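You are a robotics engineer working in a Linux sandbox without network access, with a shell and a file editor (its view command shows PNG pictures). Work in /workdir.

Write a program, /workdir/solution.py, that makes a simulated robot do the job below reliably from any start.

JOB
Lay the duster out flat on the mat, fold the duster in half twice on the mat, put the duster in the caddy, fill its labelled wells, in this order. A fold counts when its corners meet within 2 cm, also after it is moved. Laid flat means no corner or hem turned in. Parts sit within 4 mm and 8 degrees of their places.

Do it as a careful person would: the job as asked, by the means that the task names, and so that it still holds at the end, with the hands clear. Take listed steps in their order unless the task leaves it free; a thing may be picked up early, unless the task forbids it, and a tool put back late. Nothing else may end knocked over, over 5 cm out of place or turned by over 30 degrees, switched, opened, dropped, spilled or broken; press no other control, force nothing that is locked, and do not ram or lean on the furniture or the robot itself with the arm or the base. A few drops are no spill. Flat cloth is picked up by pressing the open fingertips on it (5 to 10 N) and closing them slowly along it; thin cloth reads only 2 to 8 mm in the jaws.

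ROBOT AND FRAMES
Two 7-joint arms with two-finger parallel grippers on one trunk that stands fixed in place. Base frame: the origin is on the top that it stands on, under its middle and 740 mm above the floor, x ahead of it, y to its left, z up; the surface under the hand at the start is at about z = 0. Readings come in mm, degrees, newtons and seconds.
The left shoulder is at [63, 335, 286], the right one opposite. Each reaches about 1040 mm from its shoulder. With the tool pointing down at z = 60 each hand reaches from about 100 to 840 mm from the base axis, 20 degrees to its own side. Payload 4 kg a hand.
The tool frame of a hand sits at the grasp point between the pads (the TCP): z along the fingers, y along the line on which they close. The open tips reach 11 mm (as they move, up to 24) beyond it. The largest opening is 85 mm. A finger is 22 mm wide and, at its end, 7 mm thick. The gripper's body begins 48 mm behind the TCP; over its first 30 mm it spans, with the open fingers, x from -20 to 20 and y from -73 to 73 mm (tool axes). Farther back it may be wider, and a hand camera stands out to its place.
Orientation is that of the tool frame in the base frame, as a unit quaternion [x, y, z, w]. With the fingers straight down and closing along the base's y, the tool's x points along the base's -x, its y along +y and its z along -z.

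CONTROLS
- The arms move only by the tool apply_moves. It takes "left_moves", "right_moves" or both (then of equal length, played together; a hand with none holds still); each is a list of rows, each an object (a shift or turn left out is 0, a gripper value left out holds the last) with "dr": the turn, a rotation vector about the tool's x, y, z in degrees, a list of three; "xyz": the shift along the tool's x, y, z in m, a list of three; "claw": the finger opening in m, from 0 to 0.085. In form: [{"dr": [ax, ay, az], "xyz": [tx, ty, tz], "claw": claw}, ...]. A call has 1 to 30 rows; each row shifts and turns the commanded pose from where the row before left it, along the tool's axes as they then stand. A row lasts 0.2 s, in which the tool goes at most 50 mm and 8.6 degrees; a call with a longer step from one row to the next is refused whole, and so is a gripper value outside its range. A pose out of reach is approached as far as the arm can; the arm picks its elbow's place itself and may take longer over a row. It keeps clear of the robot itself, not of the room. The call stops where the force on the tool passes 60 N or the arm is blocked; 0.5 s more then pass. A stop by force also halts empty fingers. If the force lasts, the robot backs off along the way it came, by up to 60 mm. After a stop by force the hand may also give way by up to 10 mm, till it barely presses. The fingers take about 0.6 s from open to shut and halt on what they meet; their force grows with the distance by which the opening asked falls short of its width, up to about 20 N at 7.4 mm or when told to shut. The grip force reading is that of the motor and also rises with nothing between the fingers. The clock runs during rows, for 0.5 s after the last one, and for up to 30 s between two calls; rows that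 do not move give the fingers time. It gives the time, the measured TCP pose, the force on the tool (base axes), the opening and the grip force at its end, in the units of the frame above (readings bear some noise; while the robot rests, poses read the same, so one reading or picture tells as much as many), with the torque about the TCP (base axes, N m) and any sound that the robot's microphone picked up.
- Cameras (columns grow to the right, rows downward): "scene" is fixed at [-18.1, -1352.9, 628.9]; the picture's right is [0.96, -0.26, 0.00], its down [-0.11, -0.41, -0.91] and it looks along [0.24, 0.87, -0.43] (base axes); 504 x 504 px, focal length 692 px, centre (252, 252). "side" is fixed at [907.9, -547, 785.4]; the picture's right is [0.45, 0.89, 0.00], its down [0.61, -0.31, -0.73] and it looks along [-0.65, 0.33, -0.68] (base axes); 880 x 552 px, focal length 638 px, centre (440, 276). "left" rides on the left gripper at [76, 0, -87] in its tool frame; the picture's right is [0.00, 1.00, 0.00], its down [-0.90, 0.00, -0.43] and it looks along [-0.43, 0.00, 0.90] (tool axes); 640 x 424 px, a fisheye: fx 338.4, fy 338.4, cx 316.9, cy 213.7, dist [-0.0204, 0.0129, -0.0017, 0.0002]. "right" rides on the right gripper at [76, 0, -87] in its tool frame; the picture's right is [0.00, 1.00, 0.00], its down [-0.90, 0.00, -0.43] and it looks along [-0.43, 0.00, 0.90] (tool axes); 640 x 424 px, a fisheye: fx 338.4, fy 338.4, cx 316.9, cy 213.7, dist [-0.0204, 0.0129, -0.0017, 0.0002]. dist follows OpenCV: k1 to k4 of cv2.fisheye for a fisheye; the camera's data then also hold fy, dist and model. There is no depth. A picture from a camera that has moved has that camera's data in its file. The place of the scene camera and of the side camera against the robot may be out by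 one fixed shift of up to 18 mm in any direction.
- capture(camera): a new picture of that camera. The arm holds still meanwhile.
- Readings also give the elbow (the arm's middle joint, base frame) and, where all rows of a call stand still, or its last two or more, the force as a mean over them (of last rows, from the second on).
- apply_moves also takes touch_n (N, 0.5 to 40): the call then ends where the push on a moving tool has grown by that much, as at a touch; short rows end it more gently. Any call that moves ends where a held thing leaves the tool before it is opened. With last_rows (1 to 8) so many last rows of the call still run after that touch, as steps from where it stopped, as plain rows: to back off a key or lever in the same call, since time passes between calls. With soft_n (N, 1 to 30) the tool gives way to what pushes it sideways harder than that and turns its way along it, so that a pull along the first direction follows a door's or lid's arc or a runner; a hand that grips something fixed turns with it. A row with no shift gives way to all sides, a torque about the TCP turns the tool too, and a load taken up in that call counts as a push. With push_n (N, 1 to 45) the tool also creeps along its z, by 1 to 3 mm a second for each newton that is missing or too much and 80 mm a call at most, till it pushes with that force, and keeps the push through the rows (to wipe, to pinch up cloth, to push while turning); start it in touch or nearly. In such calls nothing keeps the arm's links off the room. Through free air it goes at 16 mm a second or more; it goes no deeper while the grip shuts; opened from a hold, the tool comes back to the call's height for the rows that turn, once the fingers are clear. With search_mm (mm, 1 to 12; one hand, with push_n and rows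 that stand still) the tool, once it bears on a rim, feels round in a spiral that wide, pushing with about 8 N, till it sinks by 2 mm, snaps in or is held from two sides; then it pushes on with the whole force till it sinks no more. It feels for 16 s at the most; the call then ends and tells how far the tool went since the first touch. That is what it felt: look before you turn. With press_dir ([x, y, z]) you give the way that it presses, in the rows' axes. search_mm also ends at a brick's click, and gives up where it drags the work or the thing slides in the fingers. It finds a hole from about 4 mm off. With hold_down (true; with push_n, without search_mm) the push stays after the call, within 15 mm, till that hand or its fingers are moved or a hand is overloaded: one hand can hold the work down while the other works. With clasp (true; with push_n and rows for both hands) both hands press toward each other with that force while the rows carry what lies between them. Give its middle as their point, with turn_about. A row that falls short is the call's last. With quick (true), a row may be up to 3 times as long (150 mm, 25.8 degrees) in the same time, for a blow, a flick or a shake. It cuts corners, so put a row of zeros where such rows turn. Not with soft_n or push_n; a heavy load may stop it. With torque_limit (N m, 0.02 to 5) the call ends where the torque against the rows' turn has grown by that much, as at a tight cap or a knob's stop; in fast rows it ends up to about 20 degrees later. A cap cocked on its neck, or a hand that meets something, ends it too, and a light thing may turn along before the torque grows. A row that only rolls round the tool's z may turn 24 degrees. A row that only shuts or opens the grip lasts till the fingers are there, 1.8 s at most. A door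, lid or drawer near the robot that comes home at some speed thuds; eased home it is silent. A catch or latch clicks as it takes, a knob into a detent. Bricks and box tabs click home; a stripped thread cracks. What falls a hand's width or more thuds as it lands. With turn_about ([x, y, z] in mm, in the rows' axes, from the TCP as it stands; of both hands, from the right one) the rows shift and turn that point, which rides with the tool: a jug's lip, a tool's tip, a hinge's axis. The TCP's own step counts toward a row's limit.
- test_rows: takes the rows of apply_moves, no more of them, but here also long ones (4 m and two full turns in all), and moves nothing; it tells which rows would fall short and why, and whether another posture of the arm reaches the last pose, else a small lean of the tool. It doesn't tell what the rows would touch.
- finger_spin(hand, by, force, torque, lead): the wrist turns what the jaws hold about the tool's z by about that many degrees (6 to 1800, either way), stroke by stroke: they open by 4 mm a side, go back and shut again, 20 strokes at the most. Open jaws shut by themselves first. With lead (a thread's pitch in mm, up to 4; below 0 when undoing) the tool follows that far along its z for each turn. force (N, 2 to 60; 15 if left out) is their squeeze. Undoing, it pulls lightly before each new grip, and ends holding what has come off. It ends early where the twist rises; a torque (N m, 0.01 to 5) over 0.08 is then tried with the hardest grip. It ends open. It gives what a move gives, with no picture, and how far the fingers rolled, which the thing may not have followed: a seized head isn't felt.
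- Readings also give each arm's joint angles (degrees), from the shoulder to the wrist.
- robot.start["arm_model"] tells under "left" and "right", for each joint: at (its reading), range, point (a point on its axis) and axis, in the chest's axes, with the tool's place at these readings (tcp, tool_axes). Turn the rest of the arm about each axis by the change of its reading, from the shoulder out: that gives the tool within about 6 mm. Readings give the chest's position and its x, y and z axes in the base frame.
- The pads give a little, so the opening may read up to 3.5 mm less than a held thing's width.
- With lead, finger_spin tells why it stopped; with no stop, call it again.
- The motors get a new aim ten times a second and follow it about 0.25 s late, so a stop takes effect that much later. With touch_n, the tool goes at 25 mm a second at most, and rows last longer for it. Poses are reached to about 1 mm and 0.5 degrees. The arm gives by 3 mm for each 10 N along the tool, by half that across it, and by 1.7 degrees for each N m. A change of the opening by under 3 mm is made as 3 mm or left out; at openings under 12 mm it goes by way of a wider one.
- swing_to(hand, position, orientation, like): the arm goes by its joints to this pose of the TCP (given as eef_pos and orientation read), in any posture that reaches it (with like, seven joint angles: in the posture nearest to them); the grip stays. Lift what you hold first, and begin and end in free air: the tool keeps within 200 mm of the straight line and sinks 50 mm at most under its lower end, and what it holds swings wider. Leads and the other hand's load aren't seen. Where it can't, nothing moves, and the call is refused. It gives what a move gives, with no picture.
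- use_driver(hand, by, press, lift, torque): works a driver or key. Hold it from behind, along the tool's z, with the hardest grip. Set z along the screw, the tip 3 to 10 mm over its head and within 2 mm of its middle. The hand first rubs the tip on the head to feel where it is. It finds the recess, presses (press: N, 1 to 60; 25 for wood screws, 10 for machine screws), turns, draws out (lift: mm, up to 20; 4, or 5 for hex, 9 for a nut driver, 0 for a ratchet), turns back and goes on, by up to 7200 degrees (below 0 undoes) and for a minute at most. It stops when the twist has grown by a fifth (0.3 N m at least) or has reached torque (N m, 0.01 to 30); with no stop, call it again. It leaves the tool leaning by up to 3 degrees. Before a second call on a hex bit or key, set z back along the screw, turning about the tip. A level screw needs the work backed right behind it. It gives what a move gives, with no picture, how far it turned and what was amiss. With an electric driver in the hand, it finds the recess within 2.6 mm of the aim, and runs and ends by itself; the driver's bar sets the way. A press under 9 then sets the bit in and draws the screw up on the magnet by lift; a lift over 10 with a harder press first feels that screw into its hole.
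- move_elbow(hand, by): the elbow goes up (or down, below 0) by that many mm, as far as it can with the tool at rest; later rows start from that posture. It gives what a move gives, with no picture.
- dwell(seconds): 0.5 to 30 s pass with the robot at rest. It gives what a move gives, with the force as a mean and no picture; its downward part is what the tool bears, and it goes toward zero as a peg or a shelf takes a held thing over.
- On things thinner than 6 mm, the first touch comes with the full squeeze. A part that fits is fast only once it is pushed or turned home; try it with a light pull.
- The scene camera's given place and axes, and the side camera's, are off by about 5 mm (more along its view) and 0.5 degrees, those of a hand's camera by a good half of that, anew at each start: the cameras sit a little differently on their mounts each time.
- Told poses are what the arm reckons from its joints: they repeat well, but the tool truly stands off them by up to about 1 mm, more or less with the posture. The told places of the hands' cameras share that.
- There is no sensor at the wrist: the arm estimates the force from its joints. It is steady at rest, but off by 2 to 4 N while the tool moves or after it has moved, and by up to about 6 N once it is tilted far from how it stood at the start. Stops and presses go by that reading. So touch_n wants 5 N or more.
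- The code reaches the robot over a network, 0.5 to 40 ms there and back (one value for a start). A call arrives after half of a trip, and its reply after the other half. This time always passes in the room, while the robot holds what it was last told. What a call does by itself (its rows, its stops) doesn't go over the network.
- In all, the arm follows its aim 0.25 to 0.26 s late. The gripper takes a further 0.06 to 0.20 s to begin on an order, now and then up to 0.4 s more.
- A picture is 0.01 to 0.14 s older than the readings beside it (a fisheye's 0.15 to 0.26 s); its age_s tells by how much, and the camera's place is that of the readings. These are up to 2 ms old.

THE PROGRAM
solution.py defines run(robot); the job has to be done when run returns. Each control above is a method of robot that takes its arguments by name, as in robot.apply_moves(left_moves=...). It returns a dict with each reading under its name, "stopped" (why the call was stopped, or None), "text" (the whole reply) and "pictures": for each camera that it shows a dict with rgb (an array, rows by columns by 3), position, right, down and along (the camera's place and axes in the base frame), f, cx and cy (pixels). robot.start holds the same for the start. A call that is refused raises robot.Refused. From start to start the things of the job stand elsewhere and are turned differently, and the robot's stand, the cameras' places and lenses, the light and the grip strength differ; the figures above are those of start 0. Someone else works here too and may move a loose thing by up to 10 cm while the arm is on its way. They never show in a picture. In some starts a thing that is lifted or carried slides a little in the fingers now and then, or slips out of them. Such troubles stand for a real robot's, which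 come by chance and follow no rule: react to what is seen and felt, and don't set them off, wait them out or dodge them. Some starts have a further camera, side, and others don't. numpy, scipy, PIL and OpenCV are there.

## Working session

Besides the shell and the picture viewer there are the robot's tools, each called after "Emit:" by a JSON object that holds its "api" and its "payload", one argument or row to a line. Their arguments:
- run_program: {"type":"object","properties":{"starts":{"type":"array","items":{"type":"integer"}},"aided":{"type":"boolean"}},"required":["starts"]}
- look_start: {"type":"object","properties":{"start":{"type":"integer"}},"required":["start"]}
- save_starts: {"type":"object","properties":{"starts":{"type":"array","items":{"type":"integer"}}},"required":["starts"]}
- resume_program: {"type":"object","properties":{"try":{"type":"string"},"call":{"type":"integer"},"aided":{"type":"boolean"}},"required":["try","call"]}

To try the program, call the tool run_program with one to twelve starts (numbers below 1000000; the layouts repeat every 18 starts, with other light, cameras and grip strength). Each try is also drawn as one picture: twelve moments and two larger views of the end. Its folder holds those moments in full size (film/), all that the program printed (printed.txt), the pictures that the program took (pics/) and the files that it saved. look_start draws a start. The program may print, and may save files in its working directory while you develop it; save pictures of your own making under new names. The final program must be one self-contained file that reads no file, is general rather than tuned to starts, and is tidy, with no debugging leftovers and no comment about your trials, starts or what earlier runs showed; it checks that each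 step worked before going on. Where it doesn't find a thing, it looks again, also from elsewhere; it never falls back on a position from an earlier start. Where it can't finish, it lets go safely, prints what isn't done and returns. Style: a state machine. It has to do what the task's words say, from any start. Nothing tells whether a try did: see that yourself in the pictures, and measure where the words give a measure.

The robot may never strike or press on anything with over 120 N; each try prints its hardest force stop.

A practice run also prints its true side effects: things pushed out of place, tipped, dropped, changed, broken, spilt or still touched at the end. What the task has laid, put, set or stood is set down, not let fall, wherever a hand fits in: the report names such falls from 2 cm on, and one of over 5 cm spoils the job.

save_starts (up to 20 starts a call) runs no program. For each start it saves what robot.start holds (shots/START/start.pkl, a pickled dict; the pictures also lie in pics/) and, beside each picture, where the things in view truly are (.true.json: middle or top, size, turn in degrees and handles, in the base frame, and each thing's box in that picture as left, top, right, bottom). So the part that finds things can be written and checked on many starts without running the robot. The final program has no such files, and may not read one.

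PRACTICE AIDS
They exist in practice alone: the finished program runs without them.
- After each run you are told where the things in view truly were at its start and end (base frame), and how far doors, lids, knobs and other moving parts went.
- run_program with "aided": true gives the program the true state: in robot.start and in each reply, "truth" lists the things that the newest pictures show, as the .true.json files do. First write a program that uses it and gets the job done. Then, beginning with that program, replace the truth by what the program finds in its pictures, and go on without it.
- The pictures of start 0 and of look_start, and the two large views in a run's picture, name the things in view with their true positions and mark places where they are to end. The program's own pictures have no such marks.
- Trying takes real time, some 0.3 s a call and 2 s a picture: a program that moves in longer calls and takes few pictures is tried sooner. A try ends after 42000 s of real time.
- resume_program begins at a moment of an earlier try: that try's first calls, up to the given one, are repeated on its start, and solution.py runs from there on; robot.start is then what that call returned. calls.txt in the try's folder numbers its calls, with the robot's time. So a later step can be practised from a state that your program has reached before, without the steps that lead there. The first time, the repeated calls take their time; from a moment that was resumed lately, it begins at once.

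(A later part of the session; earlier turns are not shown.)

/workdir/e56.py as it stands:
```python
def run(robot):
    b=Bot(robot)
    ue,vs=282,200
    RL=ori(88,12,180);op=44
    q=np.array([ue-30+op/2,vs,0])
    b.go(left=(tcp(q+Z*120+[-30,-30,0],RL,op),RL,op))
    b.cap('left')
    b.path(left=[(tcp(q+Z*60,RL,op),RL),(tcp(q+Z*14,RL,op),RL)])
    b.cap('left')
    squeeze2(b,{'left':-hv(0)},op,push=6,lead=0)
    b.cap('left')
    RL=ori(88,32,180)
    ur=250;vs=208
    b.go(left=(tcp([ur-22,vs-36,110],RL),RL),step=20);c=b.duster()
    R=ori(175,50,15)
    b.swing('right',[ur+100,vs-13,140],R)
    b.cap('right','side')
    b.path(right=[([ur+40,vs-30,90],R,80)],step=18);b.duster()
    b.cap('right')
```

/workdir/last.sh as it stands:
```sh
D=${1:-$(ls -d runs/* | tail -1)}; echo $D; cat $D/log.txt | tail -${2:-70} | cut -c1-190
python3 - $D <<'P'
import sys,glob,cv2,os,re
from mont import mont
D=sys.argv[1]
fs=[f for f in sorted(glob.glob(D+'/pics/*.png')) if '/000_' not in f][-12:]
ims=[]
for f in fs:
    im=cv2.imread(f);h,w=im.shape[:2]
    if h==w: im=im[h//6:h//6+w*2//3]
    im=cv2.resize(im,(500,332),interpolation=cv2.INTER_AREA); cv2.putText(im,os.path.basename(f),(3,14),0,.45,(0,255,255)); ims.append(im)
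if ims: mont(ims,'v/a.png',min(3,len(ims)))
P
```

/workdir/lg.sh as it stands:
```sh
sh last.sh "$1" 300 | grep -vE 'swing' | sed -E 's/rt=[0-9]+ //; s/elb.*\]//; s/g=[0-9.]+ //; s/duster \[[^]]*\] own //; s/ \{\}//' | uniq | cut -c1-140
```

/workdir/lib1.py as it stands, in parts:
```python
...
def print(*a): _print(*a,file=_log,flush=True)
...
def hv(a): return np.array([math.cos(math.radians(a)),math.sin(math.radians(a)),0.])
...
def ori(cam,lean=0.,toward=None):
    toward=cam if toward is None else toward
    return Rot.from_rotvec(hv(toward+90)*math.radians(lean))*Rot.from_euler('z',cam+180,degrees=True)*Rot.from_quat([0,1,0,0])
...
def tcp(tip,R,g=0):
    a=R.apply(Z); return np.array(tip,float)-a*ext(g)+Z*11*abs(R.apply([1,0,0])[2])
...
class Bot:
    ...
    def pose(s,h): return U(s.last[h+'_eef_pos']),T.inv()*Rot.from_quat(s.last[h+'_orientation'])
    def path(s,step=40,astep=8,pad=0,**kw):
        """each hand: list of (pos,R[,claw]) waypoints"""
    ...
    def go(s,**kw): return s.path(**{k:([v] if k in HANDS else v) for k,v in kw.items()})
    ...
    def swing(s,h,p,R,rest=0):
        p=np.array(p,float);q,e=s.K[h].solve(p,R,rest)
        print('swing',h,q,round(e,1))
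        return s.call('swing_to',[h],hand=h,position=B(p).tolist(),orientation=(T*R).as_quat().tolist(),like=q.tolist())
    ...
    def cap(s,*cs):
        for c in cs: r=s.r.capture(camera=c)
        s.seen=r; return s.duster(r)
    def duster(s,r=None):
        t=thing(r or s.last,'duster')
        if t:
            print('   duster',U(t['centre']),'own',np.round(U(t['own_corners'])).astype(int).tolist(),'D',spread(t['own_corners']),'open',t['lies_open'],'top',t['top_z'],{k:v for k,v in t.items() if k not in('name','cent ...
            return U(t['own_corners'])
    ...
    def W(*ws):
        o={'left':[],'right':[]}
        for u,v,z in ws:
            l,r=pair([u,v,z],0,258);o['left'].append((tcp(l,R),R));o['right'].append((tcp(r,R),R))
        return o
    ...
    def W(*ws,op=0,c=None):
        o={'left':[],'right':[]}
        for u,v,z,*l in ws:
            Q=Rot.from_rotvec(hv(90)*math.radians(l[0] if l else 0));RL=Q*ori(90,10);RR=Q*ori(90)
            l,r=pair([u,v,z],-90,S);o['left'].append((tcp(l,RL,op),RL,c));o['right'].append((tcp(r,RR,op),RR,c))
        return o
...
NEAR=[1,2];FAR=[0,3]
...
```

View /workdir/v/a.png

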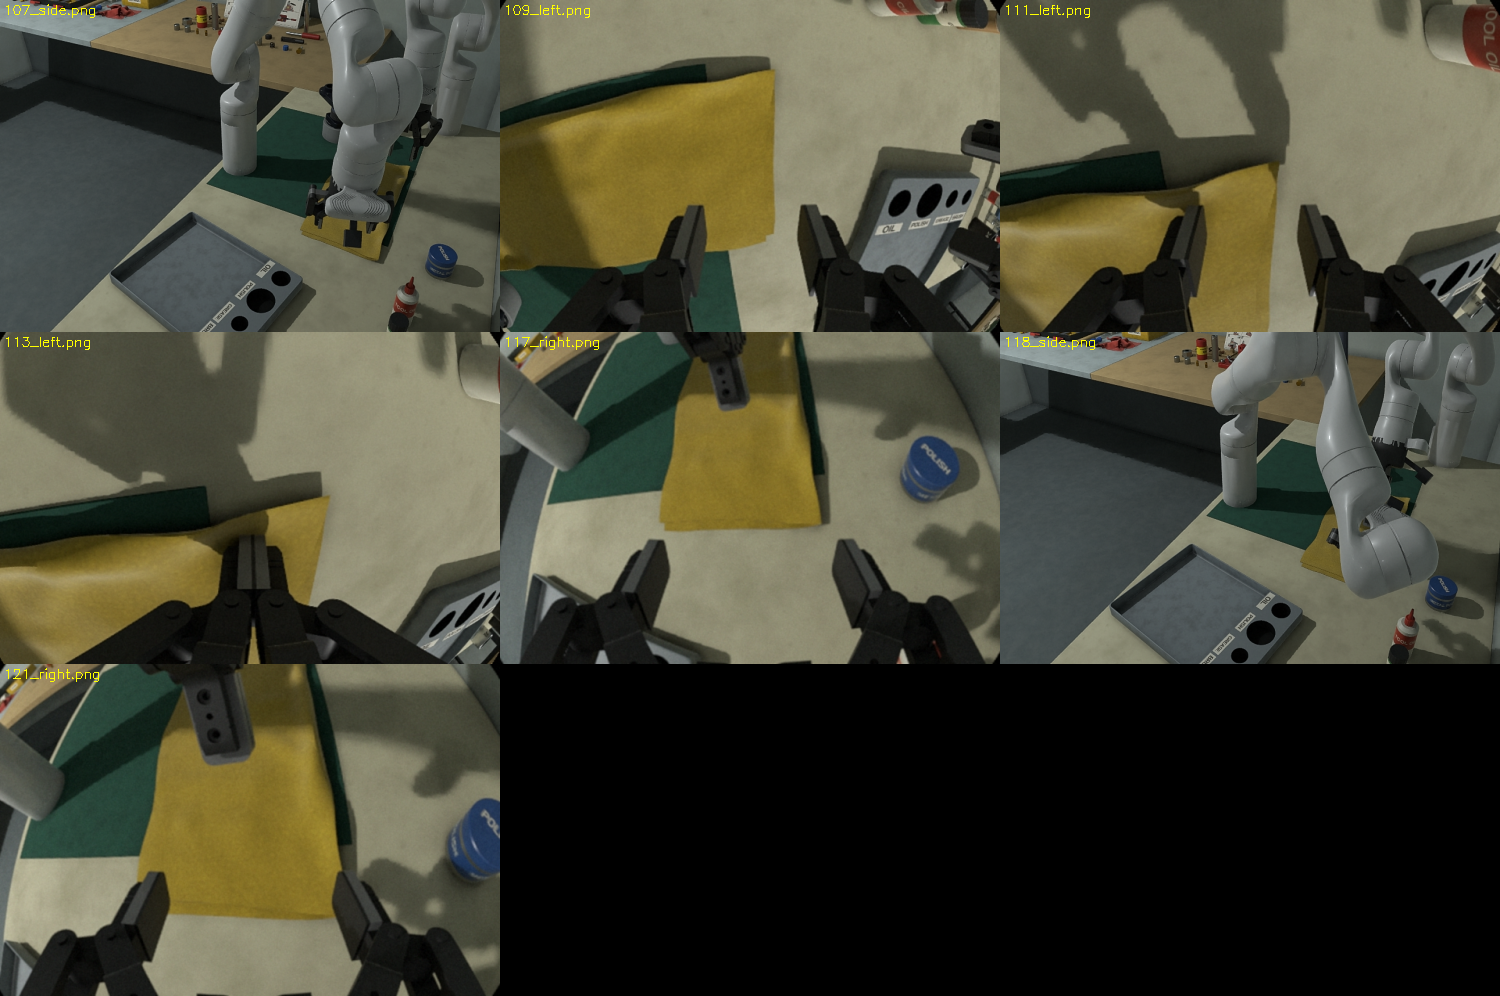

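```bash
cd /workdir; sed -i 's/RL=ori(88,12,180);op=44/RL=ori(88,8,0);op=44/; s/Z\*14,RL/Z*12,RL/' e56.py; sed -i "s/    b.cap('left')\n    b.path//" e56.py; cat lib1.py e56.py > solution.py
```

```text
(no output)
```

Emit:
{"api": "resume_program", "payload": {
  "try": "060_start4",
  "call": 78,
  "aided": true
}}

```text
start 4: the program ran to its end; ended at 187 s after 12 calls; force stops 0; side effects: duster is still touched; picture: runs/067_start4/film.png
truly, at the start (base frame, mm): duster middle [393.0, -526.0, 17.0], its own corners [[247.0, -512.0, 12.0], [364.0, -676.0, 5.0], [498.0, -587.0, 5.0], [402.0, -381.0, 5.0]], 34% lying open; mat top [110.0, -103.0, 2.0], turned 45.0 degrees; caddy top [391.0, -525.0, 4.0], turned 34.0 degrees; caddy middle [423.0, -503.0, 13.0], turned -56.0 degrees; tool oil dropper middle [174.0, -436.0, 54.0], turned -32.0 degrees; polish tin middle [396.0, -254.0, 23.0], turned 71.0 degrees; grease stick middle [266.0, -404.0, 40.0], turned 110.0 degrees; round brush middle [287.0, -322.0, 53.0], turned -50.0 degrees; deep twenty-four socket middle [585.0, -682.0, 33.0], turned -57.0 degrees; spark plug socket middle [641.0, -623.0, 32.0], turned -66.0 degrees; short thirty-two socket middle [524.0, -744.0, 19.0], turned 151.0 degrees; tall socket extension middle [639.0, -740.0, 63.0], turned -75.0 degrees; deep eighteen socket middle [576.0, -797.0, 33.0], turned 165.0 degrees; drive adaptor middle [705.0, -565.0, 20.0], turned -58.0 degrees; deep twenty-seven socket middle [699.0, -679.0, 33.0], turned -60.0 degrees; short twenty-four socket middle [756.0, -619.0, 19.0], turned 175.0 degrees
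truly, at the end (base frame, mm): duster middle [273.0, -81.0, 24.0], its own corners [[100.0, -11.0, 27.0], [370.0, -203.0, 5.0], [375.0, -190.0, 2.0], [102.0, -14.0, 14.0]], 43% lying open; mat top [110.0, -103.0, 2.0], turned 45.0 degrees; caddy top [391.0, -525.0, 4.0], turned 34.0 degrees; caddy middle [423.0, -503.0, 13.0], turned -56.0 degrees; tool oil dropper middle [606.0, -178.0, 54.0], turned 145.0 degrees; polish tin middle [528.0, -39.0, 23.0], turned -12.0 degrees; grease stick middle [652.0, -227.0, 40.0], turned -96.0 degrees; round brush middle [708.0, -276.0, 53.0], turned 85.0 degrees
```

```bash
cd /workdir; sh lg.sh
```

```text
runs/067_start4
t=170.1 l [247.6 169.4 140.9] F=[-1.4, 1.4, -0.2] gap=44.5 J=[ 56  54   5  52  -5  82 -95]  
   [[-74, 58, 27], [277, 45, 3], [286, 53, 1], [-70, 57, 14]] D (360, 361) open 0.52 top 27.0
t=171.4 l [277.3 200.7  34.4] F=[-1.2, -0.6, 0.1] gap=44.5 J=[ 53  64   5  50  -5  74 -91]  
   [[-74, 58, 27], [277, 45, 3], [286, 53, 1], [-70, 57, 14]] D (360, 361) open 0.52 top 27.0
t=174.3 l [257.1 200.5  25.5] F=[-0.1, -0.9, 5.8] gap=6.7 J=[ 53  61   5  58  -5  68 -91]  
   [[-73, 57, 27], [280, 54, 3], [288, 61, 1], [-69, 57, 14]] D (361, 362) open 0.5 top 27.0
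t=176.2 l [212.6 171.6 126.5] F=[0.9, 0.6, 2.6] gap=6.4 J=[  70   32   15  113   -2    5 -100]  
   [[-72, 58, 27], [256, 113, 6], [253, 124, 3], [-69, 57, 14]] D (333, 333) open 0.43 top 120.0
t=185.3 r [350.2 195.4 140. ] F=[-1.1, -2.0, 1.1] gap=80.1 J=[ -1  61  -1  58 -23 105 132]  
   [[-72, 58, 27], [255, 113, 5], [249, 126, 2], [-69, 57, 14]] D (331, 332) open 0.43 top 120.0
t=186.8 r [289.6 177.1  90.5] F=[0.6, -1.0, 0.9] gap=80.1 J=[  1  59  -3  75 -23  91 135]  
   [[-72, 58, 27], [255, 113, 5], [249, 126, 2], [-69, 57, 14]] D (331, 332) open 0.43 top 120.0
```

View /workdir/v/a.png

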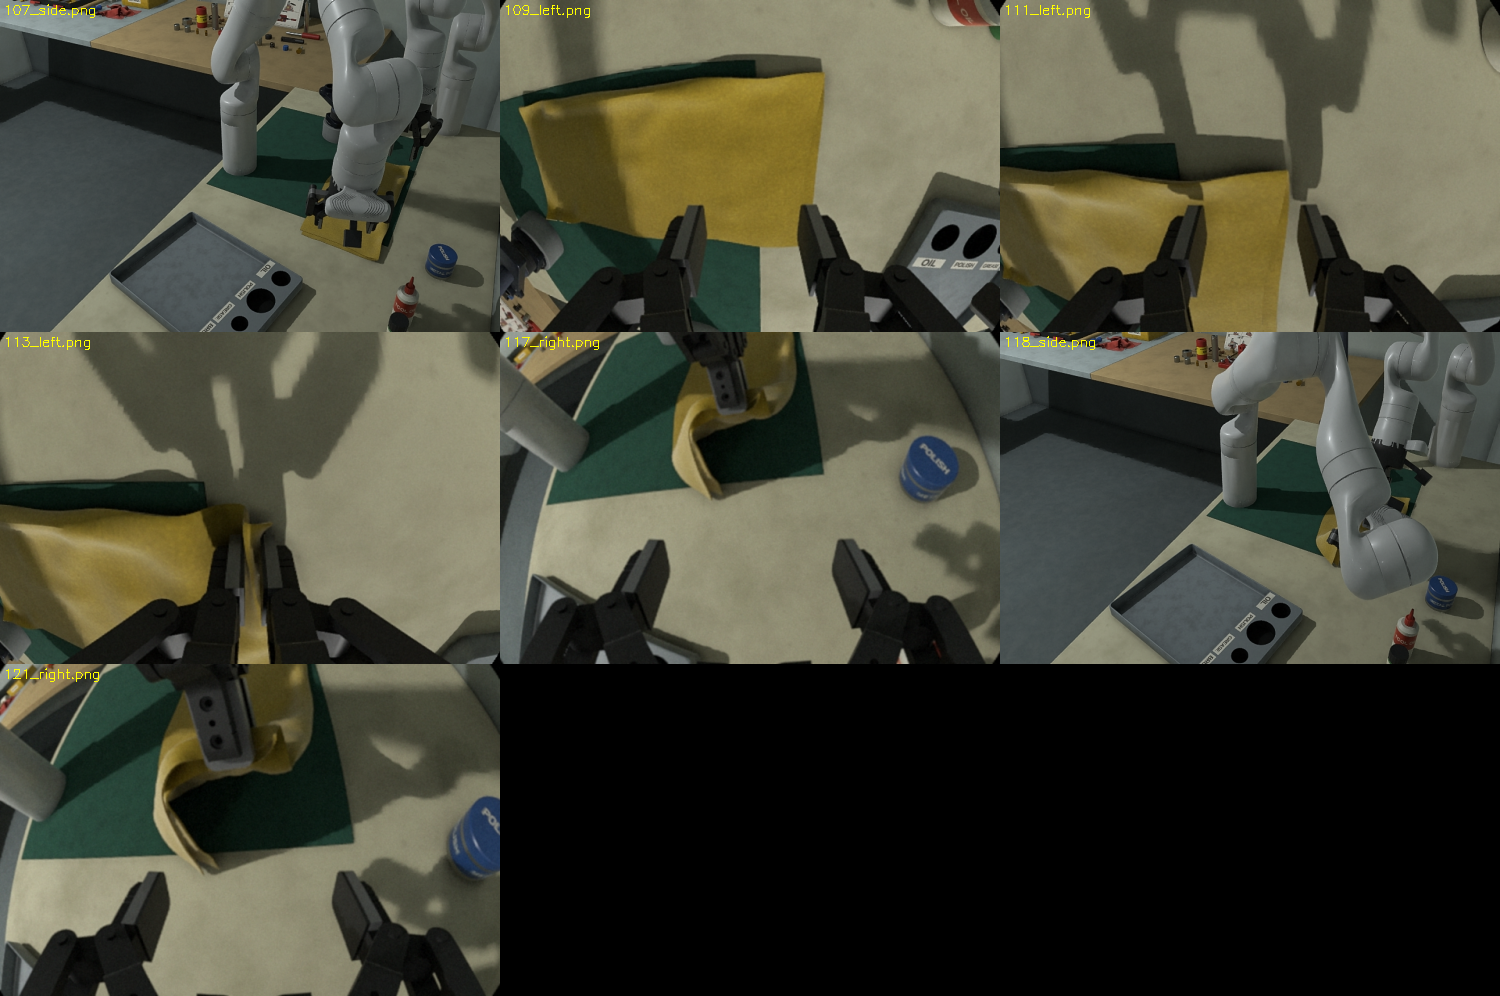

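```bash
cd /workdir; for r in $(ls runs | sed -n 13,48p); do f=runs/$r/solution.py; [ -f $f ] || continue; echo "== $r: $(sed -n '/^def run/,$p' $f | grep -oE '(squeeze2|edgegrip|tipgrip|pinch2|gather|squeeze|fold2|lay2|fold1|slide)\([^#]{0,60}' | cut -c1-75 | tr '\n' '|' | cut -c1-260)"; echo "   gaps: $(grep -oE ' [lr] \[.*gap=[0-9.]+' runs/$r/log.txt | sed -E 's/ ([lr]) .*gap=/\1/' | awk '{v=substr($1,2)+0; if(v<10) printf "%s ",$1}' | tr ' ' '\n' | uniq | head -8 | tr '\n' ' ') last: $(grep duster runs/$r/log.txt | tail -1 | sed -E 's/.*own //' | cut -c1-100)"; done
```

```text
== 014_start4: tipgrip(b,'right',Bc,-45,ori(45,35))|tipgrip(b,'left',A,-135,ori(-45))|
   gaps: r2.0 l2.5 r2.0 l2.5 r2.0  last: [[267, 209, 5], [272, 205, 1], [-83, 231, 3], [-57, 214, 15]] open 0.52 top 20.0 {}
== 015_start4: slide(b,6,1,left=o*0)|
   gaps: l0.0  last: [[267, 209, 5], [272, 205, 1], [-83, 231, 3], [-66, 223, 19]] open 0.52 top 19.0 {}
== 016_start4: tipgrip(b,'right',Bc+[-LAT,0,0],-90,ori(0,35),OP,INS)|tipgrip(b,'left',A+[LAT,0,0],-90,ori(0),OP,INS)|
   gaps: r1.7 l3.1 l2.8 r2.0  last: [[267, 226, 1], [266, 212, 2], [-88, 223, 3], [-78, 224, 22]] open 0.5 top 22.0 {}
== 017_start4: tipgrip(b,'right',Bc+[-LAT,0,0],-90,ori(0,38),OP,INS)|tipgrip(b,'left',A+[LAT,0,0],-90,ori(0),OP,INS)|
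   gaps: r2.5 l4.5 l1.7 r2.8  last: [[240, 218, 8], [265, 214, 1], [-90, 220, 3], [-86, 214, 16]] open 0.52 top 23.0 {}
== 018_start4: edgegrip(b,'right',e,0,R,36,32,zs=4)|
   gaps: r2.0  last: [[28, 218, 11], [149, 251, 1], [-87, 223, 3], [-76, 226, 21]] open 0.36 top 43.0 {}
== 019_start4: pinch2(b,'right',c[1]+hv(-135)*42,ori(-45),40,8)|pinch2(b,'left',c[2]+hv(-45)*35,ori(45),30,10,zs=6)|
   gaps: r3.6 l2.0 r1.7  last: [[222, 216, 75], [260, 218, 1], [-81, 225, 7], [-59, 218, 69]] open 0.46 top 96.0 {}
== 020_start4: pinch2(b,'right',c[1]+hv(-135)*50,ori(-45),64,7,d=hv(-135))|pinch2(b,'left',c[2]+hv(-45)*24,ori(45),50,7,zs=6,d=hv(-45))|
   gaps: r3.9 l2.8 r3.9  last: [[221, 165, 58], [213, 158, 50], [-42, 193, 60], [-40, 180, 90]] open 0.4 top 99.0 {}
== 021_start4: 
   gaps: l2.5 r2.5 l2.5 r2.5 l2.5 r2.5  last: [[256, 49, 13], [251, 56, 1], [-103, 54, 3], [-96, 48, 7]] open 0.51 top 18.0 {}
== 022_start4: pinch2(b,'right',m,R,56,7,zs=6)|
   gaps: r3.1  last: [[89, 33, 10], [49, 59, 5], [30, 82, 3], [33, 81, 6]] open 0.29 top 45.0 {}
== 023_start4: 
   gaps:  last: [[256, 49, 13], [251, 56, 1], [-103, 54, 3], [-96, 48, 7]] open 0.51 top 18.0 {}
== 024_start4: 
   gaps:  last: [[256, 49, 13], [251, 56, 1], [-103, 54, 3], [-96, 48, 7]] open 0.51 top 18.0 {}
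== 025_start4: 
   gaps: l6.4 r6.7 l5.3 r5.3 l5.3 r5.3  last: [[95, 18, 3], [47, 66, 3], [45, 66, 5], [59, 48, 8]] open 0.3 top 28.0 {}
== 026_start4: 
   gaps: l7.6 r2.8 l3.9 r2.8 l3.9 r2.8  last: [[72, 41, 3], [80, 112, 3], [36, 128, 3], [38, 66, 3]] open 0.31 top 35.0 {}
== 027_start4: 
   gaps: l3.9 r3.9 l3.6 r3.1 l3.6 r3.9  last: [[123, 51, 3], [49, 78, 3], [55, 28, 3], [65, 28, 6]] open 0.29 top 24.0 {}
== 028_start4: 
   gaps: l8.4 r5.3 l7.3 r4.8 l7.6 r4.8  last: [[153, 48, 8], [155, 67, 4], [144, 74, 3], [127, 54, 3]] open 0.27 top 37.0 {}
== 029_start4: 
   gaps: l8.1 r4.5 l4.5 r2.8 l4.5 r2.8  last: [[148, 47, 9], [191, 140, 3], [125, 209, 3], [112, 77, 6]] open 0.35 top 37.0 {}
== 030_start4: edgegrip(b,'right',Oc,out,R,50,38,zs=8)|
   gaps: r2.5  last: [[427, 30, 38], [423, 16, 18], [413, 20, 12], [431, 30, 37]] open 0.2 top 62.0 {}
== 031_start4: 
   gaps: l2.5 r2.8 l2.5 r2.5 l2.5 r2.5  last: [[274, 217, 1], [264, 226, 11], [-84, 221, 4], [-84, 214, 3]] open 0.51 top 20.0 {}
== 032_start4: edgegrip(b,h,p,out,R,op,inset,push=push,zs=4)|
   gaps: l2.8 l2.5 r0.0  last: [[269, 216, 5], [248, 221, 9], [-65, 221, 5], [-76, 213, 8]] open 0.49 top 28.0 {}
== 033_start4: edgegrip(b,'left',P0,45,RL,40,33,zs=4)|edgegrip(b,'right',M0,-45,RR,36,29,zs=4)|
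   gaps: l2.0 r2.5 l2.0 r2.5 l1.7 r2.5  last: [[110, 99, 5], [-7, 209, 12], [-79, 218, 4], [-79, 211, 3]] open 0.26 top 50.0 {}
== 034_start4: 
   gaps: l2.8 r2.0 l2.8 r2.0 l2.8 r2.0  last: [[137, 106, 3], [-71, 222, 20], [-82, 226, 4], [-79, 221, 3]] open 0.29 top 33.0 {}
== 035_start4: edgegrip(b,'left',p,out,R,36,31,zs=4)|
   gaps: l5.6 l2.0  last: [[-64, 228, 26], [-80, 220, 18], [-85, 225, 6], [-81, 220, 4]] open 0.27 top 32.0 {}
== 036_start4: pinch2(b,'left',t-hv(135)*30,R,30,push=5,zs=10)|edgegrip(b,'right',Oc,out,R,50,38,zs=8)|
   gaps: l0.0 l1.7 r0.0  last: [[-78, 226, 28], [-84, 223, 16], [-88, 230, 4], [-85, 223, 3]] open 0.26 top 28.0 {}
== 037_start4: squeeze(b,HANDS,op)|squeeze(b,['left'],op)|
   gaps: l0.0 r0.0 l0.0 r0.0 l0.0 r0.0  last: [[285, 228, 1], [274, 236, 4], [-68, 231, 4], [-69, 223, 3]] open 0.52 top 17.0 {}
== 038_start4: squeeze2(b,{h:hv(180) for h in HANDS},op,8)|squeeze2(b,{'left':-hv(en)},op,8)|
   gaps: l2.8 r4.8 l2.8 r4.5 l2.5 r4.5  last: [[-60, 231, 17], [30, 157, 7], [-82, 228, 5], [-78, 223, 4]] open 0.26 top 31.0 {}
== 039_start4: 
   gaps: r3.1  last: [[400, -145, 15], [421, -164, 8], [409, -155, 5], [400, -129, 6]] open 0.27 top 32.0 {}
== 040_start4: gather(b,['right'],op)|
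   gaps: r3.6 r3.1  last: [[73, 91, 3], [42, 62, 3], [20, 85, 4], [39, 45, 3]] D (58, 58) open 0.24 top 46.0 {}
== 041_start4: fold1(b,-8,c)|fold2(b,c[:,0].mean()-4,136)|
   gaps: l2.0 r2.8 l2.0 r2.5 l2.0 r2.8 l8.1 r7.3  last: [[64, 40, 3], [75, 17, 3], [51, 55, 5], [74, 54, 9]] D (45, 45) open 0.28 top 23.0 {}
== 042_start4: gather(b,HANDS,op,20,5)|
   gaps: l4.8  last: [[60, 45, 4], [41, 71, 4], [71, 68, 7], [83, 56, 6]] D (44, 44) open 0.24 top 48.0 {}
== 043_start4: squeeze2(b,{'left':hv(250)},op,push=6,lead=0,follow=.5)|
   gaps: l4.5 l2.8 r0.0  last: [[238, 74, 7], [276, 93, 1], [-78, 57, 3], [-70, 52, 7]] D (356, 356) open 0.46 top 87.0 {}
== 044_start4: pinch2(b,'right',np.array([80,72]),R,op=32,push=5,zs=5)|squeeze(b,HANDS,36)|lay2(b,u0,205,vr+3,ll=8)|
   gaps: r2.8 l5.3 r4.5 l2.0 r2.0 l2.0 r2.0  last: [[195, 52, 11], [177, 47, 3], [111, 54, 3], [122, 45, 8]] D (84, 85) open 0.26 top 31.0 {}
== 045_start4: squeeze2(b,{'left':hv(255)},op,push=6,lead=0,follow=.5)|
   gaps: l4.8 l2.5 r2.0  last: [[274, 122, 65], [273, 102, 28], [-49, 61, 3], [-41, 54, 6]] D (329, 335) open 0.38 top 169.0 {}
== 046_start4: squeeze(b,HANDS,36)|
   gaps: l2.0 r2.5 l2.0 r2.5 l2.0 r2.5 l2.0  last: [[291, 131, 4], [281, 122, 1], [-59, 83, 3], [-47, 65, 4]] D (353, 353) open 0.37 top 136.0 {}
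== 047_start4: squeeze(b,HANDS,36)|
   gaps: l2.0 r2.5 l2.0 r2.5 l2.0 r2.5 l2.0  last: [[281, 91, 3], [271, 95, 1], [-76, 52, 3], [-67, 43, 6]] D (359, 359) open 0.43 top 122.0 {}
== 048_start4: 
   gaps: l2.0 r2.8  last: [[280, 89, 36], [267, 93, 24], [-48, 61, 3], [-39, 53, 6]] D (329, 331) open 0.38 top 162.0 {}
== 049_start4: 
   gaps: l2.5 r2.8 l2.0 r2.8 l2.0 r2.8 l2.0 r2.8  last: [[290, 83, 1], [276, 96, 1], [64, 76, 3], [74, 68, 5]] D (226, 226) open 0.34 top 42.0 {}
```

```bash
cd /workdir; grep -n "17[0-9]\.[0-9] s" runs/067_start4/calls.txt; cat > e57.py <<'EOF'
def run(robot):
    b=Bot(robot)
    RL=ori(88,25,215)
    b.go(left=(tcp([238,185,118],RL),RL),step=20);c=b.duster()
    R=ori(175,50,15)
    b.swing('right',[350,170,140],R)
    b.cap('right','side')
    b.path(right=[([300,150,80],R,80)],step=18);b.duster()
    b.cap('right')
EOF
cat lib1.py e57.py > solution.py
```

```text
79:79 170.1 s apply_moves
80:80 170.1 s capture
81:81 171.4 s apply_moves
82:82 171.4 s capture
83:83 174.3 s apply_moves
84:84 174.3 s capture
85:85 176.2 s apply_moves
```

Emit:
{"api": "resume_program", "payload": {
  "try": "067_start4",
  "call": 84,
  "aided": true
}}

```text
start 4: the program ran to its end; ended at 187 s after 6 calls; force stops 0; side effects: duster is still touched; picture: runs/068_start4/film.png
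truly, at the start (base frame, mm): duster middle [393.0, -526.0, 17.0], its own corners [[247.0, -512.0, 12.0], [364.0, -676.0, 5.0], [498.0, -587.0, 5.0], [402.0, -381.0, 5.0]], 34% lying open; mat top [110.0, -103.0, 2.0], turned 45.0 degrees; caddy top [391.0, -525.0, 4.0], turned 34.0 degrees; caddy middle [423.0, -503.0, 13.0], turned -56.0 degrees; tool oil dropper middle [174.0, -436.0, 54.0], turned -32.0 degrees; polish tin middle [396.0, -254.0, 23.0], turned 71.0 degrees; grease stick middle [266.0, -404.0, 40.0], turned 110.0 degrees; round brush middle [287.0, -322.0, 53.0], turned -50.0 degrees; deep twenty-four socket middle [585.0, -682.0, 33.0], turned -57.0 degrees; spark plug socket middle [641.0, -623.0, 32.0], turned -66.0 degrees; short thirty-two socket middle [524.0, -744.0, 19.0], turned 151.0 degrees; tall socket extension middle [639.0, -740.0, 63.0], turned -75.0 degrees; deep eighteen socket middle [576.0, -797.0, 33.0], turned 165.0 degrees; drive adaptor middle [705.0, -565.0, 20.0], turned -58.0 degrees; deep twenty-seven socket middle [699.0, -679.0, 33.0], turned -60.0 degrees; short twenty-four socket middle [756.0, -619.0, 19.0], turned 175.0 degrees
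truly, at the end (base frame, mm): duster middle [291.0, -85.0, 26.0], its own corners [[115.0, -25.0, 27.0], [395.0, -201.0, 7.0], [399.0, -187.0, 5.0], [117.0, -28.0, 14.0]], 42% lying open; mat top [110.0, -103.0, 2.0], turned 45.0 degrees; caddy top [391.0, -525.0, 4.0], turned 34.0 degrees; caddy middle [423.0, -503.0, 13.0], turned -56.0 degrees; tool oil dropper middle [606.0, -178.0, 54.0], turned 145.0 degrees; polish tin middle [528.0, -39.0, 23.0], turned -12.0 degrees; grease stick middle [652.0, -227.0, 40.0], turned -96.0 degrees; round brush middle [708.0, -276.0, 53.0], turned 85.0 degrees
```

```bash
cd /workdir; sh lg.sh
```

```text
runs/068_start4
t=176.5 l [227.6 179.  138.8] F=[0.3, 1.4, 2.9] gap=6.4 J=[  79   38   23   94   10   36 -113]  
   [[-52, 59, 27], [267, 135, 7], [258, 148, 5], [-48, 58, 14]] D (327, 328) open 0.42 top 135.0
t=185.6 r [350.  170.3 139.3] F=[-1.4, -1.7, 0.8] gap=80.1 J=[ -4  58  -4  64 -20 102 134]  
   [[-52, 59, 27], [271, 132, 7], [264, 145, 5], [-48, 58, 14]] D (331, 331) open 0.42 top 135.0
t=187.3 r [300.  149.3  80.4] F=[-1.1, -0.3, 0.6] gap=80.1 J=[ -2  58  -4  78 -20  89 138]  
   [[-52, 59, 27], [271, 132, 7], [264, 145, 5], [-48, 58, 14]] D (331, 331) open 0.42 top 135.0
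```

View /workdir/v/a.png

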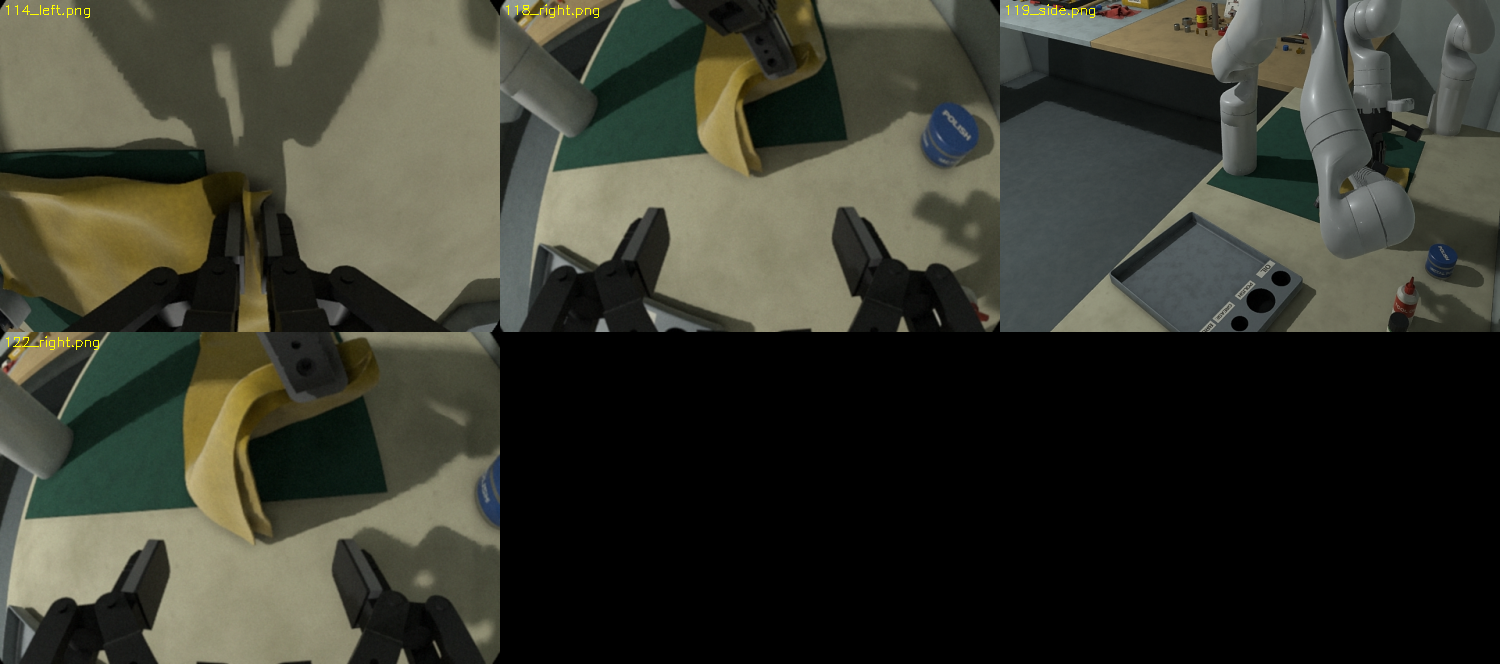

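```bash
cd /workdir; tail -1 runs/068_start4/calls.txt; cat >> lib1.py <<'EOF'
def _box(c,h,R=None,s=6):
    g=np.stack(np.meshgrid(*[np.linspace(-a,a,int(2*a/s)+2) for a in h]),-1).reshape(-1,3)
    g=g[(np.abs(np.abs(g)-h)<1e-6).any(1)]
    return (R.apply(g) if R is not None else g)+c
def _cyl(r,z0,z1):
    a,z=np.meshgrid(np.linspace(0,6.28,40),np.arange(z0,z1,6));return np.c_[r*np.cos(a).ravel(),r*np.sin(a).ravel(),z.ravel()]
def handpts(g=0):
    w=63+g/85*10
    return np.vstack([_box([0,0,-8],[11,g/2+10,32]),_box([0,0,-45],[15,(w+g/2+10)/2,10]),_box([0,0,-78],[20,w,24]),_cyl(39,-170,-85),_cyl(45,-330,-170),_box([56,0,-195],[18,47,20]),_box([81,0,-97],[21,21,12],Rot.from_euler('y',-25,degrees=True)),_box([58,0,-128],[22,8,22])])
def clearance(L,Rr,gl=0,gr=0,n=6):
    from scipy.spatial import cKDTree
    pl,pr=handpts(gl),handpts(gr);out=[]
    for k in range(len(L)-1):
        m=1e9
        for t in np.linspace(0,1,n):
            P=[]
            for W,pts in((L,pl),(Rr,pr)):
                (p0,R0),(p1,R1)=W[k][:2],W[k+1][:2]
                R=R0*Rot.from_rotvec((R0.inv()*R1).as_rotvec()*t);P.append(R.apply(pts)+np.array(p0)*(1-t)+np.array(p1)*t)
            m=min(m,cKDTree(P[0]).query(P[1])[0].min())
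        out.append(round(m))
    return out
def oz(yaw,lu,lv=0):
    """camera toward +v, leaning lu toward +u and lv toward +v, rolled by yaw"""
    return Rot.from_rotvec(hv(180)*math.radians(lv))*ori(90,lu,0)*Rot.from_euler('z',-yaw,degrees=True)
def TW(FL,V,*ws): return [(tcp([FL+u,V+v,z],oz(*o)),oz(*o)) for u,v,z,*o in ws]
EOF
cat > t1.py <<'EOF'
from lib1 import *
import builtins
P=builtins.print
Rr=TW(0,0,(135,18,45,5,50,0),(105,18,75,15,42,-5),(60,18,105,30,18,-10),(0,18,120,35,-15,-10),(-65,18,98,25,-38,-8),(-112,18,55,12,-45,-4),(-138,18,15,0,-45,0))
L=TW(0,0,(135,138,45,0,-10,0),(105,138,70,0,-12,0),(62,138,100,0,-10,0),(8,138,115,0,-10,0),(-57,138,95,0,-15,0),(-108,138,55,0,-20,0),(-140,140,15,0,-22,0))
P(clearance(L,Rr))
RL=ori(88,25,215);l=(tcp([238,185,118],RL),RL)
R=ori(175,50,5)
P(clearance([l,l,l],[([350,170,140],R),([300,145,75],R),([254,134,33],R)],0,70))
R2=ori(130,50,0)
P(clearance([l,(tcp([270,200,90],oz(0,-22)),oz(0,-22)),TW(180,70,(135,138,45,0,-10,0))[0]],[([254,134,33],R),([285,105,45],R2),TW(180,70,(135,18,45,5,50,0))[0]]))
EOF
python3 t1.py
```

```text
90 187.3 s capture
[12, 12, 5, 13, 1, 1]
[28, 12]
[12, 10]
```

```bash
cd /workdir; cat >> lib1.py <<'EOF'
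PR=[(135,0,45,5,50,0),(105,0,75,15,42,-5),(60,0,105,32,18,-10),(0,0,120,40,-15,-10),(-65,0,98,30,-38,-8),(-112,0,55,20,-45,-5),(-138,0,15,12,-45,0)]
PL=[(135,0,45,0,-10,0),(105,0,70,0,-12,0),(62,0,100,0,-10,0),(10,0,115,0,-5,0),(-55,0,95,0,-5,0),(-106,0,55,0,-5,0),(-138,0,15,0,-5,0)]
def page4(b,dv=18,S=120,pics=1):
    c=b.duster()
    for i,j in((1,4),(4,6),(6,7)):
        F,V=c[FAR,0].mean(),c[FAR,1].mean()
        b.path(right=TW(F+180,V+dv,*PR[i:j]),left=TW(F+180,V+dv+S,*PL[i:j]),step=20);c=b.duster()
        if pics:b.cap('side','right')
    b.go(left=(None,None,24),right=(None,None,20),pad=1);b.duster()
    b.go(right=(b.pose('right')[0]+[-45,0,18],None),left=(b.pose('left')[0]+[-48,3,8],None),step=15);b.duster()
    b.go(right=(b.pose('right')[0]+[0,-20,50],None),left=(b.pose('left')[0]+[0,30,90],None));b.duster()
    b.go(right=([100,130,230],ori(90,10,-90)),left=([-60,300,330],ori(30)))
    b.cap('right','side')
EOF
cat > t1.py <<'EOF'
from lib1 import *
import builtins
P=builtins.print
P(clearance(TW(0,138,*PL),TW(0,18,*PR)))
EOF
python3 t1.py
cat > e58.py <<'EOF'
def run(robot):
    b=Bot(robot)
    R=ori(175,50,5)
    b.path(right=[([290,142,65],R,70),([254,134,33],R)],step=15);b.duster()
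    b.cap('right')
    b.go(right=(None,None,0),pad=3);c=b.duster()
    p,R=b.pose('right');d=R.inv().apply(c[NEAR]-p);print('# in jaws',d)
    b.cap('right')
    b.path(right=[([285,105,45],ori(130,50,0))]+TW(185,85,PR[0]),left=[(tcp([270,200,90],oz(0,-22)),oz(0,-22))]+TW(185,205,PL[0]),step=20);c=b.duster()
    b.cap('right','side')
    page4(b)
EOF
cat lib1.py e58.py > solution.py
```

```text
[12, 12, 5, 30, 20, 4]
```

Emit:
{"api": "resume_program", "payload": {
  "try": "068_start4",
  "call": 90,
  "aided": true
}}

```text
start 4: the program ran to its end; ended at 210 s after 22 calls; force stops 0; side effects: none; picture: runs/069_start4/film.png
truly, at the start (base frame, mm): duster middle [393.0, -526.0, 17.0], its own corners [[247.0, -512.0, 12.0], [364.0, -676.0, 5.0], [498.0, -587.0, 5.0], [402.0, -381.0, 5.0]], 34% lying open; mat top [110.0, -103.0, 2.0], turned 45.0 degrees; caddy top [391.0, -525.0, 4.0], turned 34.0 degrees; caddy middle [423.0, -503.0, 13.0], turned -56.0 degrees; tool oil dropper middle [174.0, -436.0, 54.0], turned -32.0 degrees; polish tin middle [396.0, -254.0, 23.0], turned 71.0 degrees; grease stick middle [266.0, -404.0, 40.0], turned 110.0 degrees; round brush middle [287.0, -322.0, 53.0], turned -50.0 degrees; deep twenty-four socket middle [585.0, -682.0, 33.0], turned -57.0 degrees; spark plug socket middle [641.0, -623.0, 32.0], turned -66.0 degrees; short thirty-two socket middle [524.0, -744.0, 19.0], turned 151.0 degrees; tall socket extension middle [639.0, -740.0, 63.0], turned -75.0 degrees; deep eighteen socket middle [576.0, -797.0, 33.0], turned 165.0 degrees; drive adaptor middle [705.0, -565.0, 20.0], turned -58.0 degrees; deep twenty-seven socket middle [699.0, -679.0, 33.0], turned -60.0 degrees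; short twenty-four socket middle [756.0, -619.0, 19.0], turned 175.0 degrees
truly, at the end (base frame, mm): duster middle [278.0, -83.0, 8.0], its own corners [[156.0, -74.0, 14.0], [160.0, -79.0, 14.0], [165.0, -77.0, 25.0], [164.0, -78.0, 7.0]], 26% lying open; mat top [110.0, -103.0, 2.0], turned 45.0 degrees; caddy top [391.0, -525.0, 4.0], turned 34.0 degrees; caddy middle [423.0, -503.0, 13.0], turned -56.0 degrees; tool oil dropper middle [606.0, -178.0, 54.0], turned 145.0 degrees; polish tin middle [528.0, -39.0, 23.0], turned -12.0 degrees; grease stick middle [652.0, -227.0, 40.0], turned -96.0 degrees; round brush middle [708.0, -276.0, 53.0], turned 85.0 degrees
```

```bash
cd /workdir; sh lg.sh
```

```text
runs/069_start4
t=189.1 r [254.3 134.6  32.6] F=[-0.1, -0.9, 2.1] gap=70.0 J=[ -6  59  -7  93 -25  72 147]  
   [[-52, 59, 27], [269, 134, 6], [261, 148, 5], [-48, 58, 14]] D (329, 330) open 0.42 top 135.0
t=191.6 r [254.6 134.3  32.8] F=[-1.0, -0.6, 1.9] gap=11.5 J=[ -6  58  -8  93 -25  71 148]  
   [[-47, 57, 27], [276, 117, 14], [267, 147, 12], [-45, 57, 14]] D (329, 330) open 0.41 top 135.0
# in jaws [[-30.3 -14.6  -3.4]
 [-22.5  15.6   2.9]]
   [[-47, 57, 27], [276, 117, 14], [267, 147, 12], [-45, 57, 14]] D (329, 330) open 0.41 top 135.0
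t=194.3 l [317.5 201.1  70.8] F=[-3.5, -4.3, 1.9] gap=6.4 J=[ 53  54   4  67  -3  49 -94]  
t=194.3 r [337.7  87.5  61.8] F=[1.1, 4.9, -0.4] gap=2.5 J=[ -3  57  17  89 -34  87  86]  
   [[18, 59, 27], [339, 57, 70], [342, 62, 51], [22, 59, 13]] D (323, 324) open 0.45 top 73.0
t=198.1 l [205.3 192.8 139.7] F=[-8.7, -4.6, 4.6] gap=6.4 J=[ 56  38   4  84  -3  53 -96]  
t=198.1 r [195.8  76.  143.3] F=[9.2, 4.9, -3.1] gap=2.8 J=[ 78   7  34 142  27  24  15]  
   [[18, 62, 27], [207, 50, 152], [216, 59, 144], [22, 62, 14]] D (198, 234) open 0.3 top 156.0
t=201.0 l [ 91.1 199.1  76.5] F=[-11.9, -5.0, 2.8] gap=6.7 J=[ 58  33   4 111  -3  32 -97]  
t=201.0 r [71.5 76.6 72.7] F=[12.4, 4.9, -1.6] gap=2.8 J=[108  45  22 122  26  48 -47]  
   [[17, 62, 27], [69, 50, 80], [82, 52, 79], [21, 62, 14]] D (66, 90) open 0.26 top 82.0
t=202.3 l [ 60.1 202.5  39.5] F=[-7.3, -4.8, 2.0] gap=6.7 J=[ 58  35   4 119  -3  21 -97]  
t=202.3 r [43.3 79.1 34.5] F=[9.6, 3.9, -0.9] gap=2.8 J=[103  51  16 115  23  52 -53]  
   [[16, 56, 23], [37, 53, 41], [51, 54, 40], [21, 58, 11]] D (35, 42) open 0.25 top 44.0
t=204.9 l [ 60.5 201.1  39.5] F=[-0.6, 0.2, 0.2] gap=24.4 J=[ 58  35   3 119  -4  22 -97]  
t=204.9 r [44.6 82.1 34.6] F=[1.7, -1.2, -0.6] gap=19.6 J=[103  51  16 114  23  52 -53]  
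   [[17, 61, 26], [31, 55, 37], [44, 61, 50], [21, 59, 13]] D (27, 43) open 0.25 top 50.0
t=206.2 l [ 12.  209.7  46. ] F=[0.2, -1.5, 1.5] gap=24.4 J=[ 59  31   5 128  -3  16 -98]  
t=206.2 r [-2.9 74.7 52.3] F=[0.3, -0.4, -0.9] gap=19.6 J=[102  49   8 108  24  62 -56]  
   [[12, 53, 14], [18, 52, 14], [20, 57, 25], [21, 56, 7]] D (9, 18) open 0.26 top 26.0
t=207.3 l [ 12.7 239.3 137. ] F=[-0.6, 0.0, 0.8] gap=24.4 J=[ 56  17   6 123  -2  34 -94]  
t=207.3 r [ -3.3  53.9 102.5] F=[-0.8, -1.8, 0.0] gap=19.6 J=[104  42   8 111  22  67 -56]  
   [[12, 53, 14], [18, 52, 14], [21, 57, 25], [21, 56, 7]] D (9, 18) open 0.26 top 30.0
t=209.6 l [-58.7 299.1 330.6] F=[0.5, 0.7, 0.3] gap=24.4 J=[ 43  -3   4 105   0  78 -24]  
t=209.6 r [100.4 130.7 230.7] F=[1.4, 0.3, -0.5] gap=19.6 J=[ 67   1  17 122   1  47  -6]  
   [[12, 53, 14], [18, 52, 14], [21, 57, 25], [21, 56, 7]] D (9, 18) open 0.26 top 30.0
```

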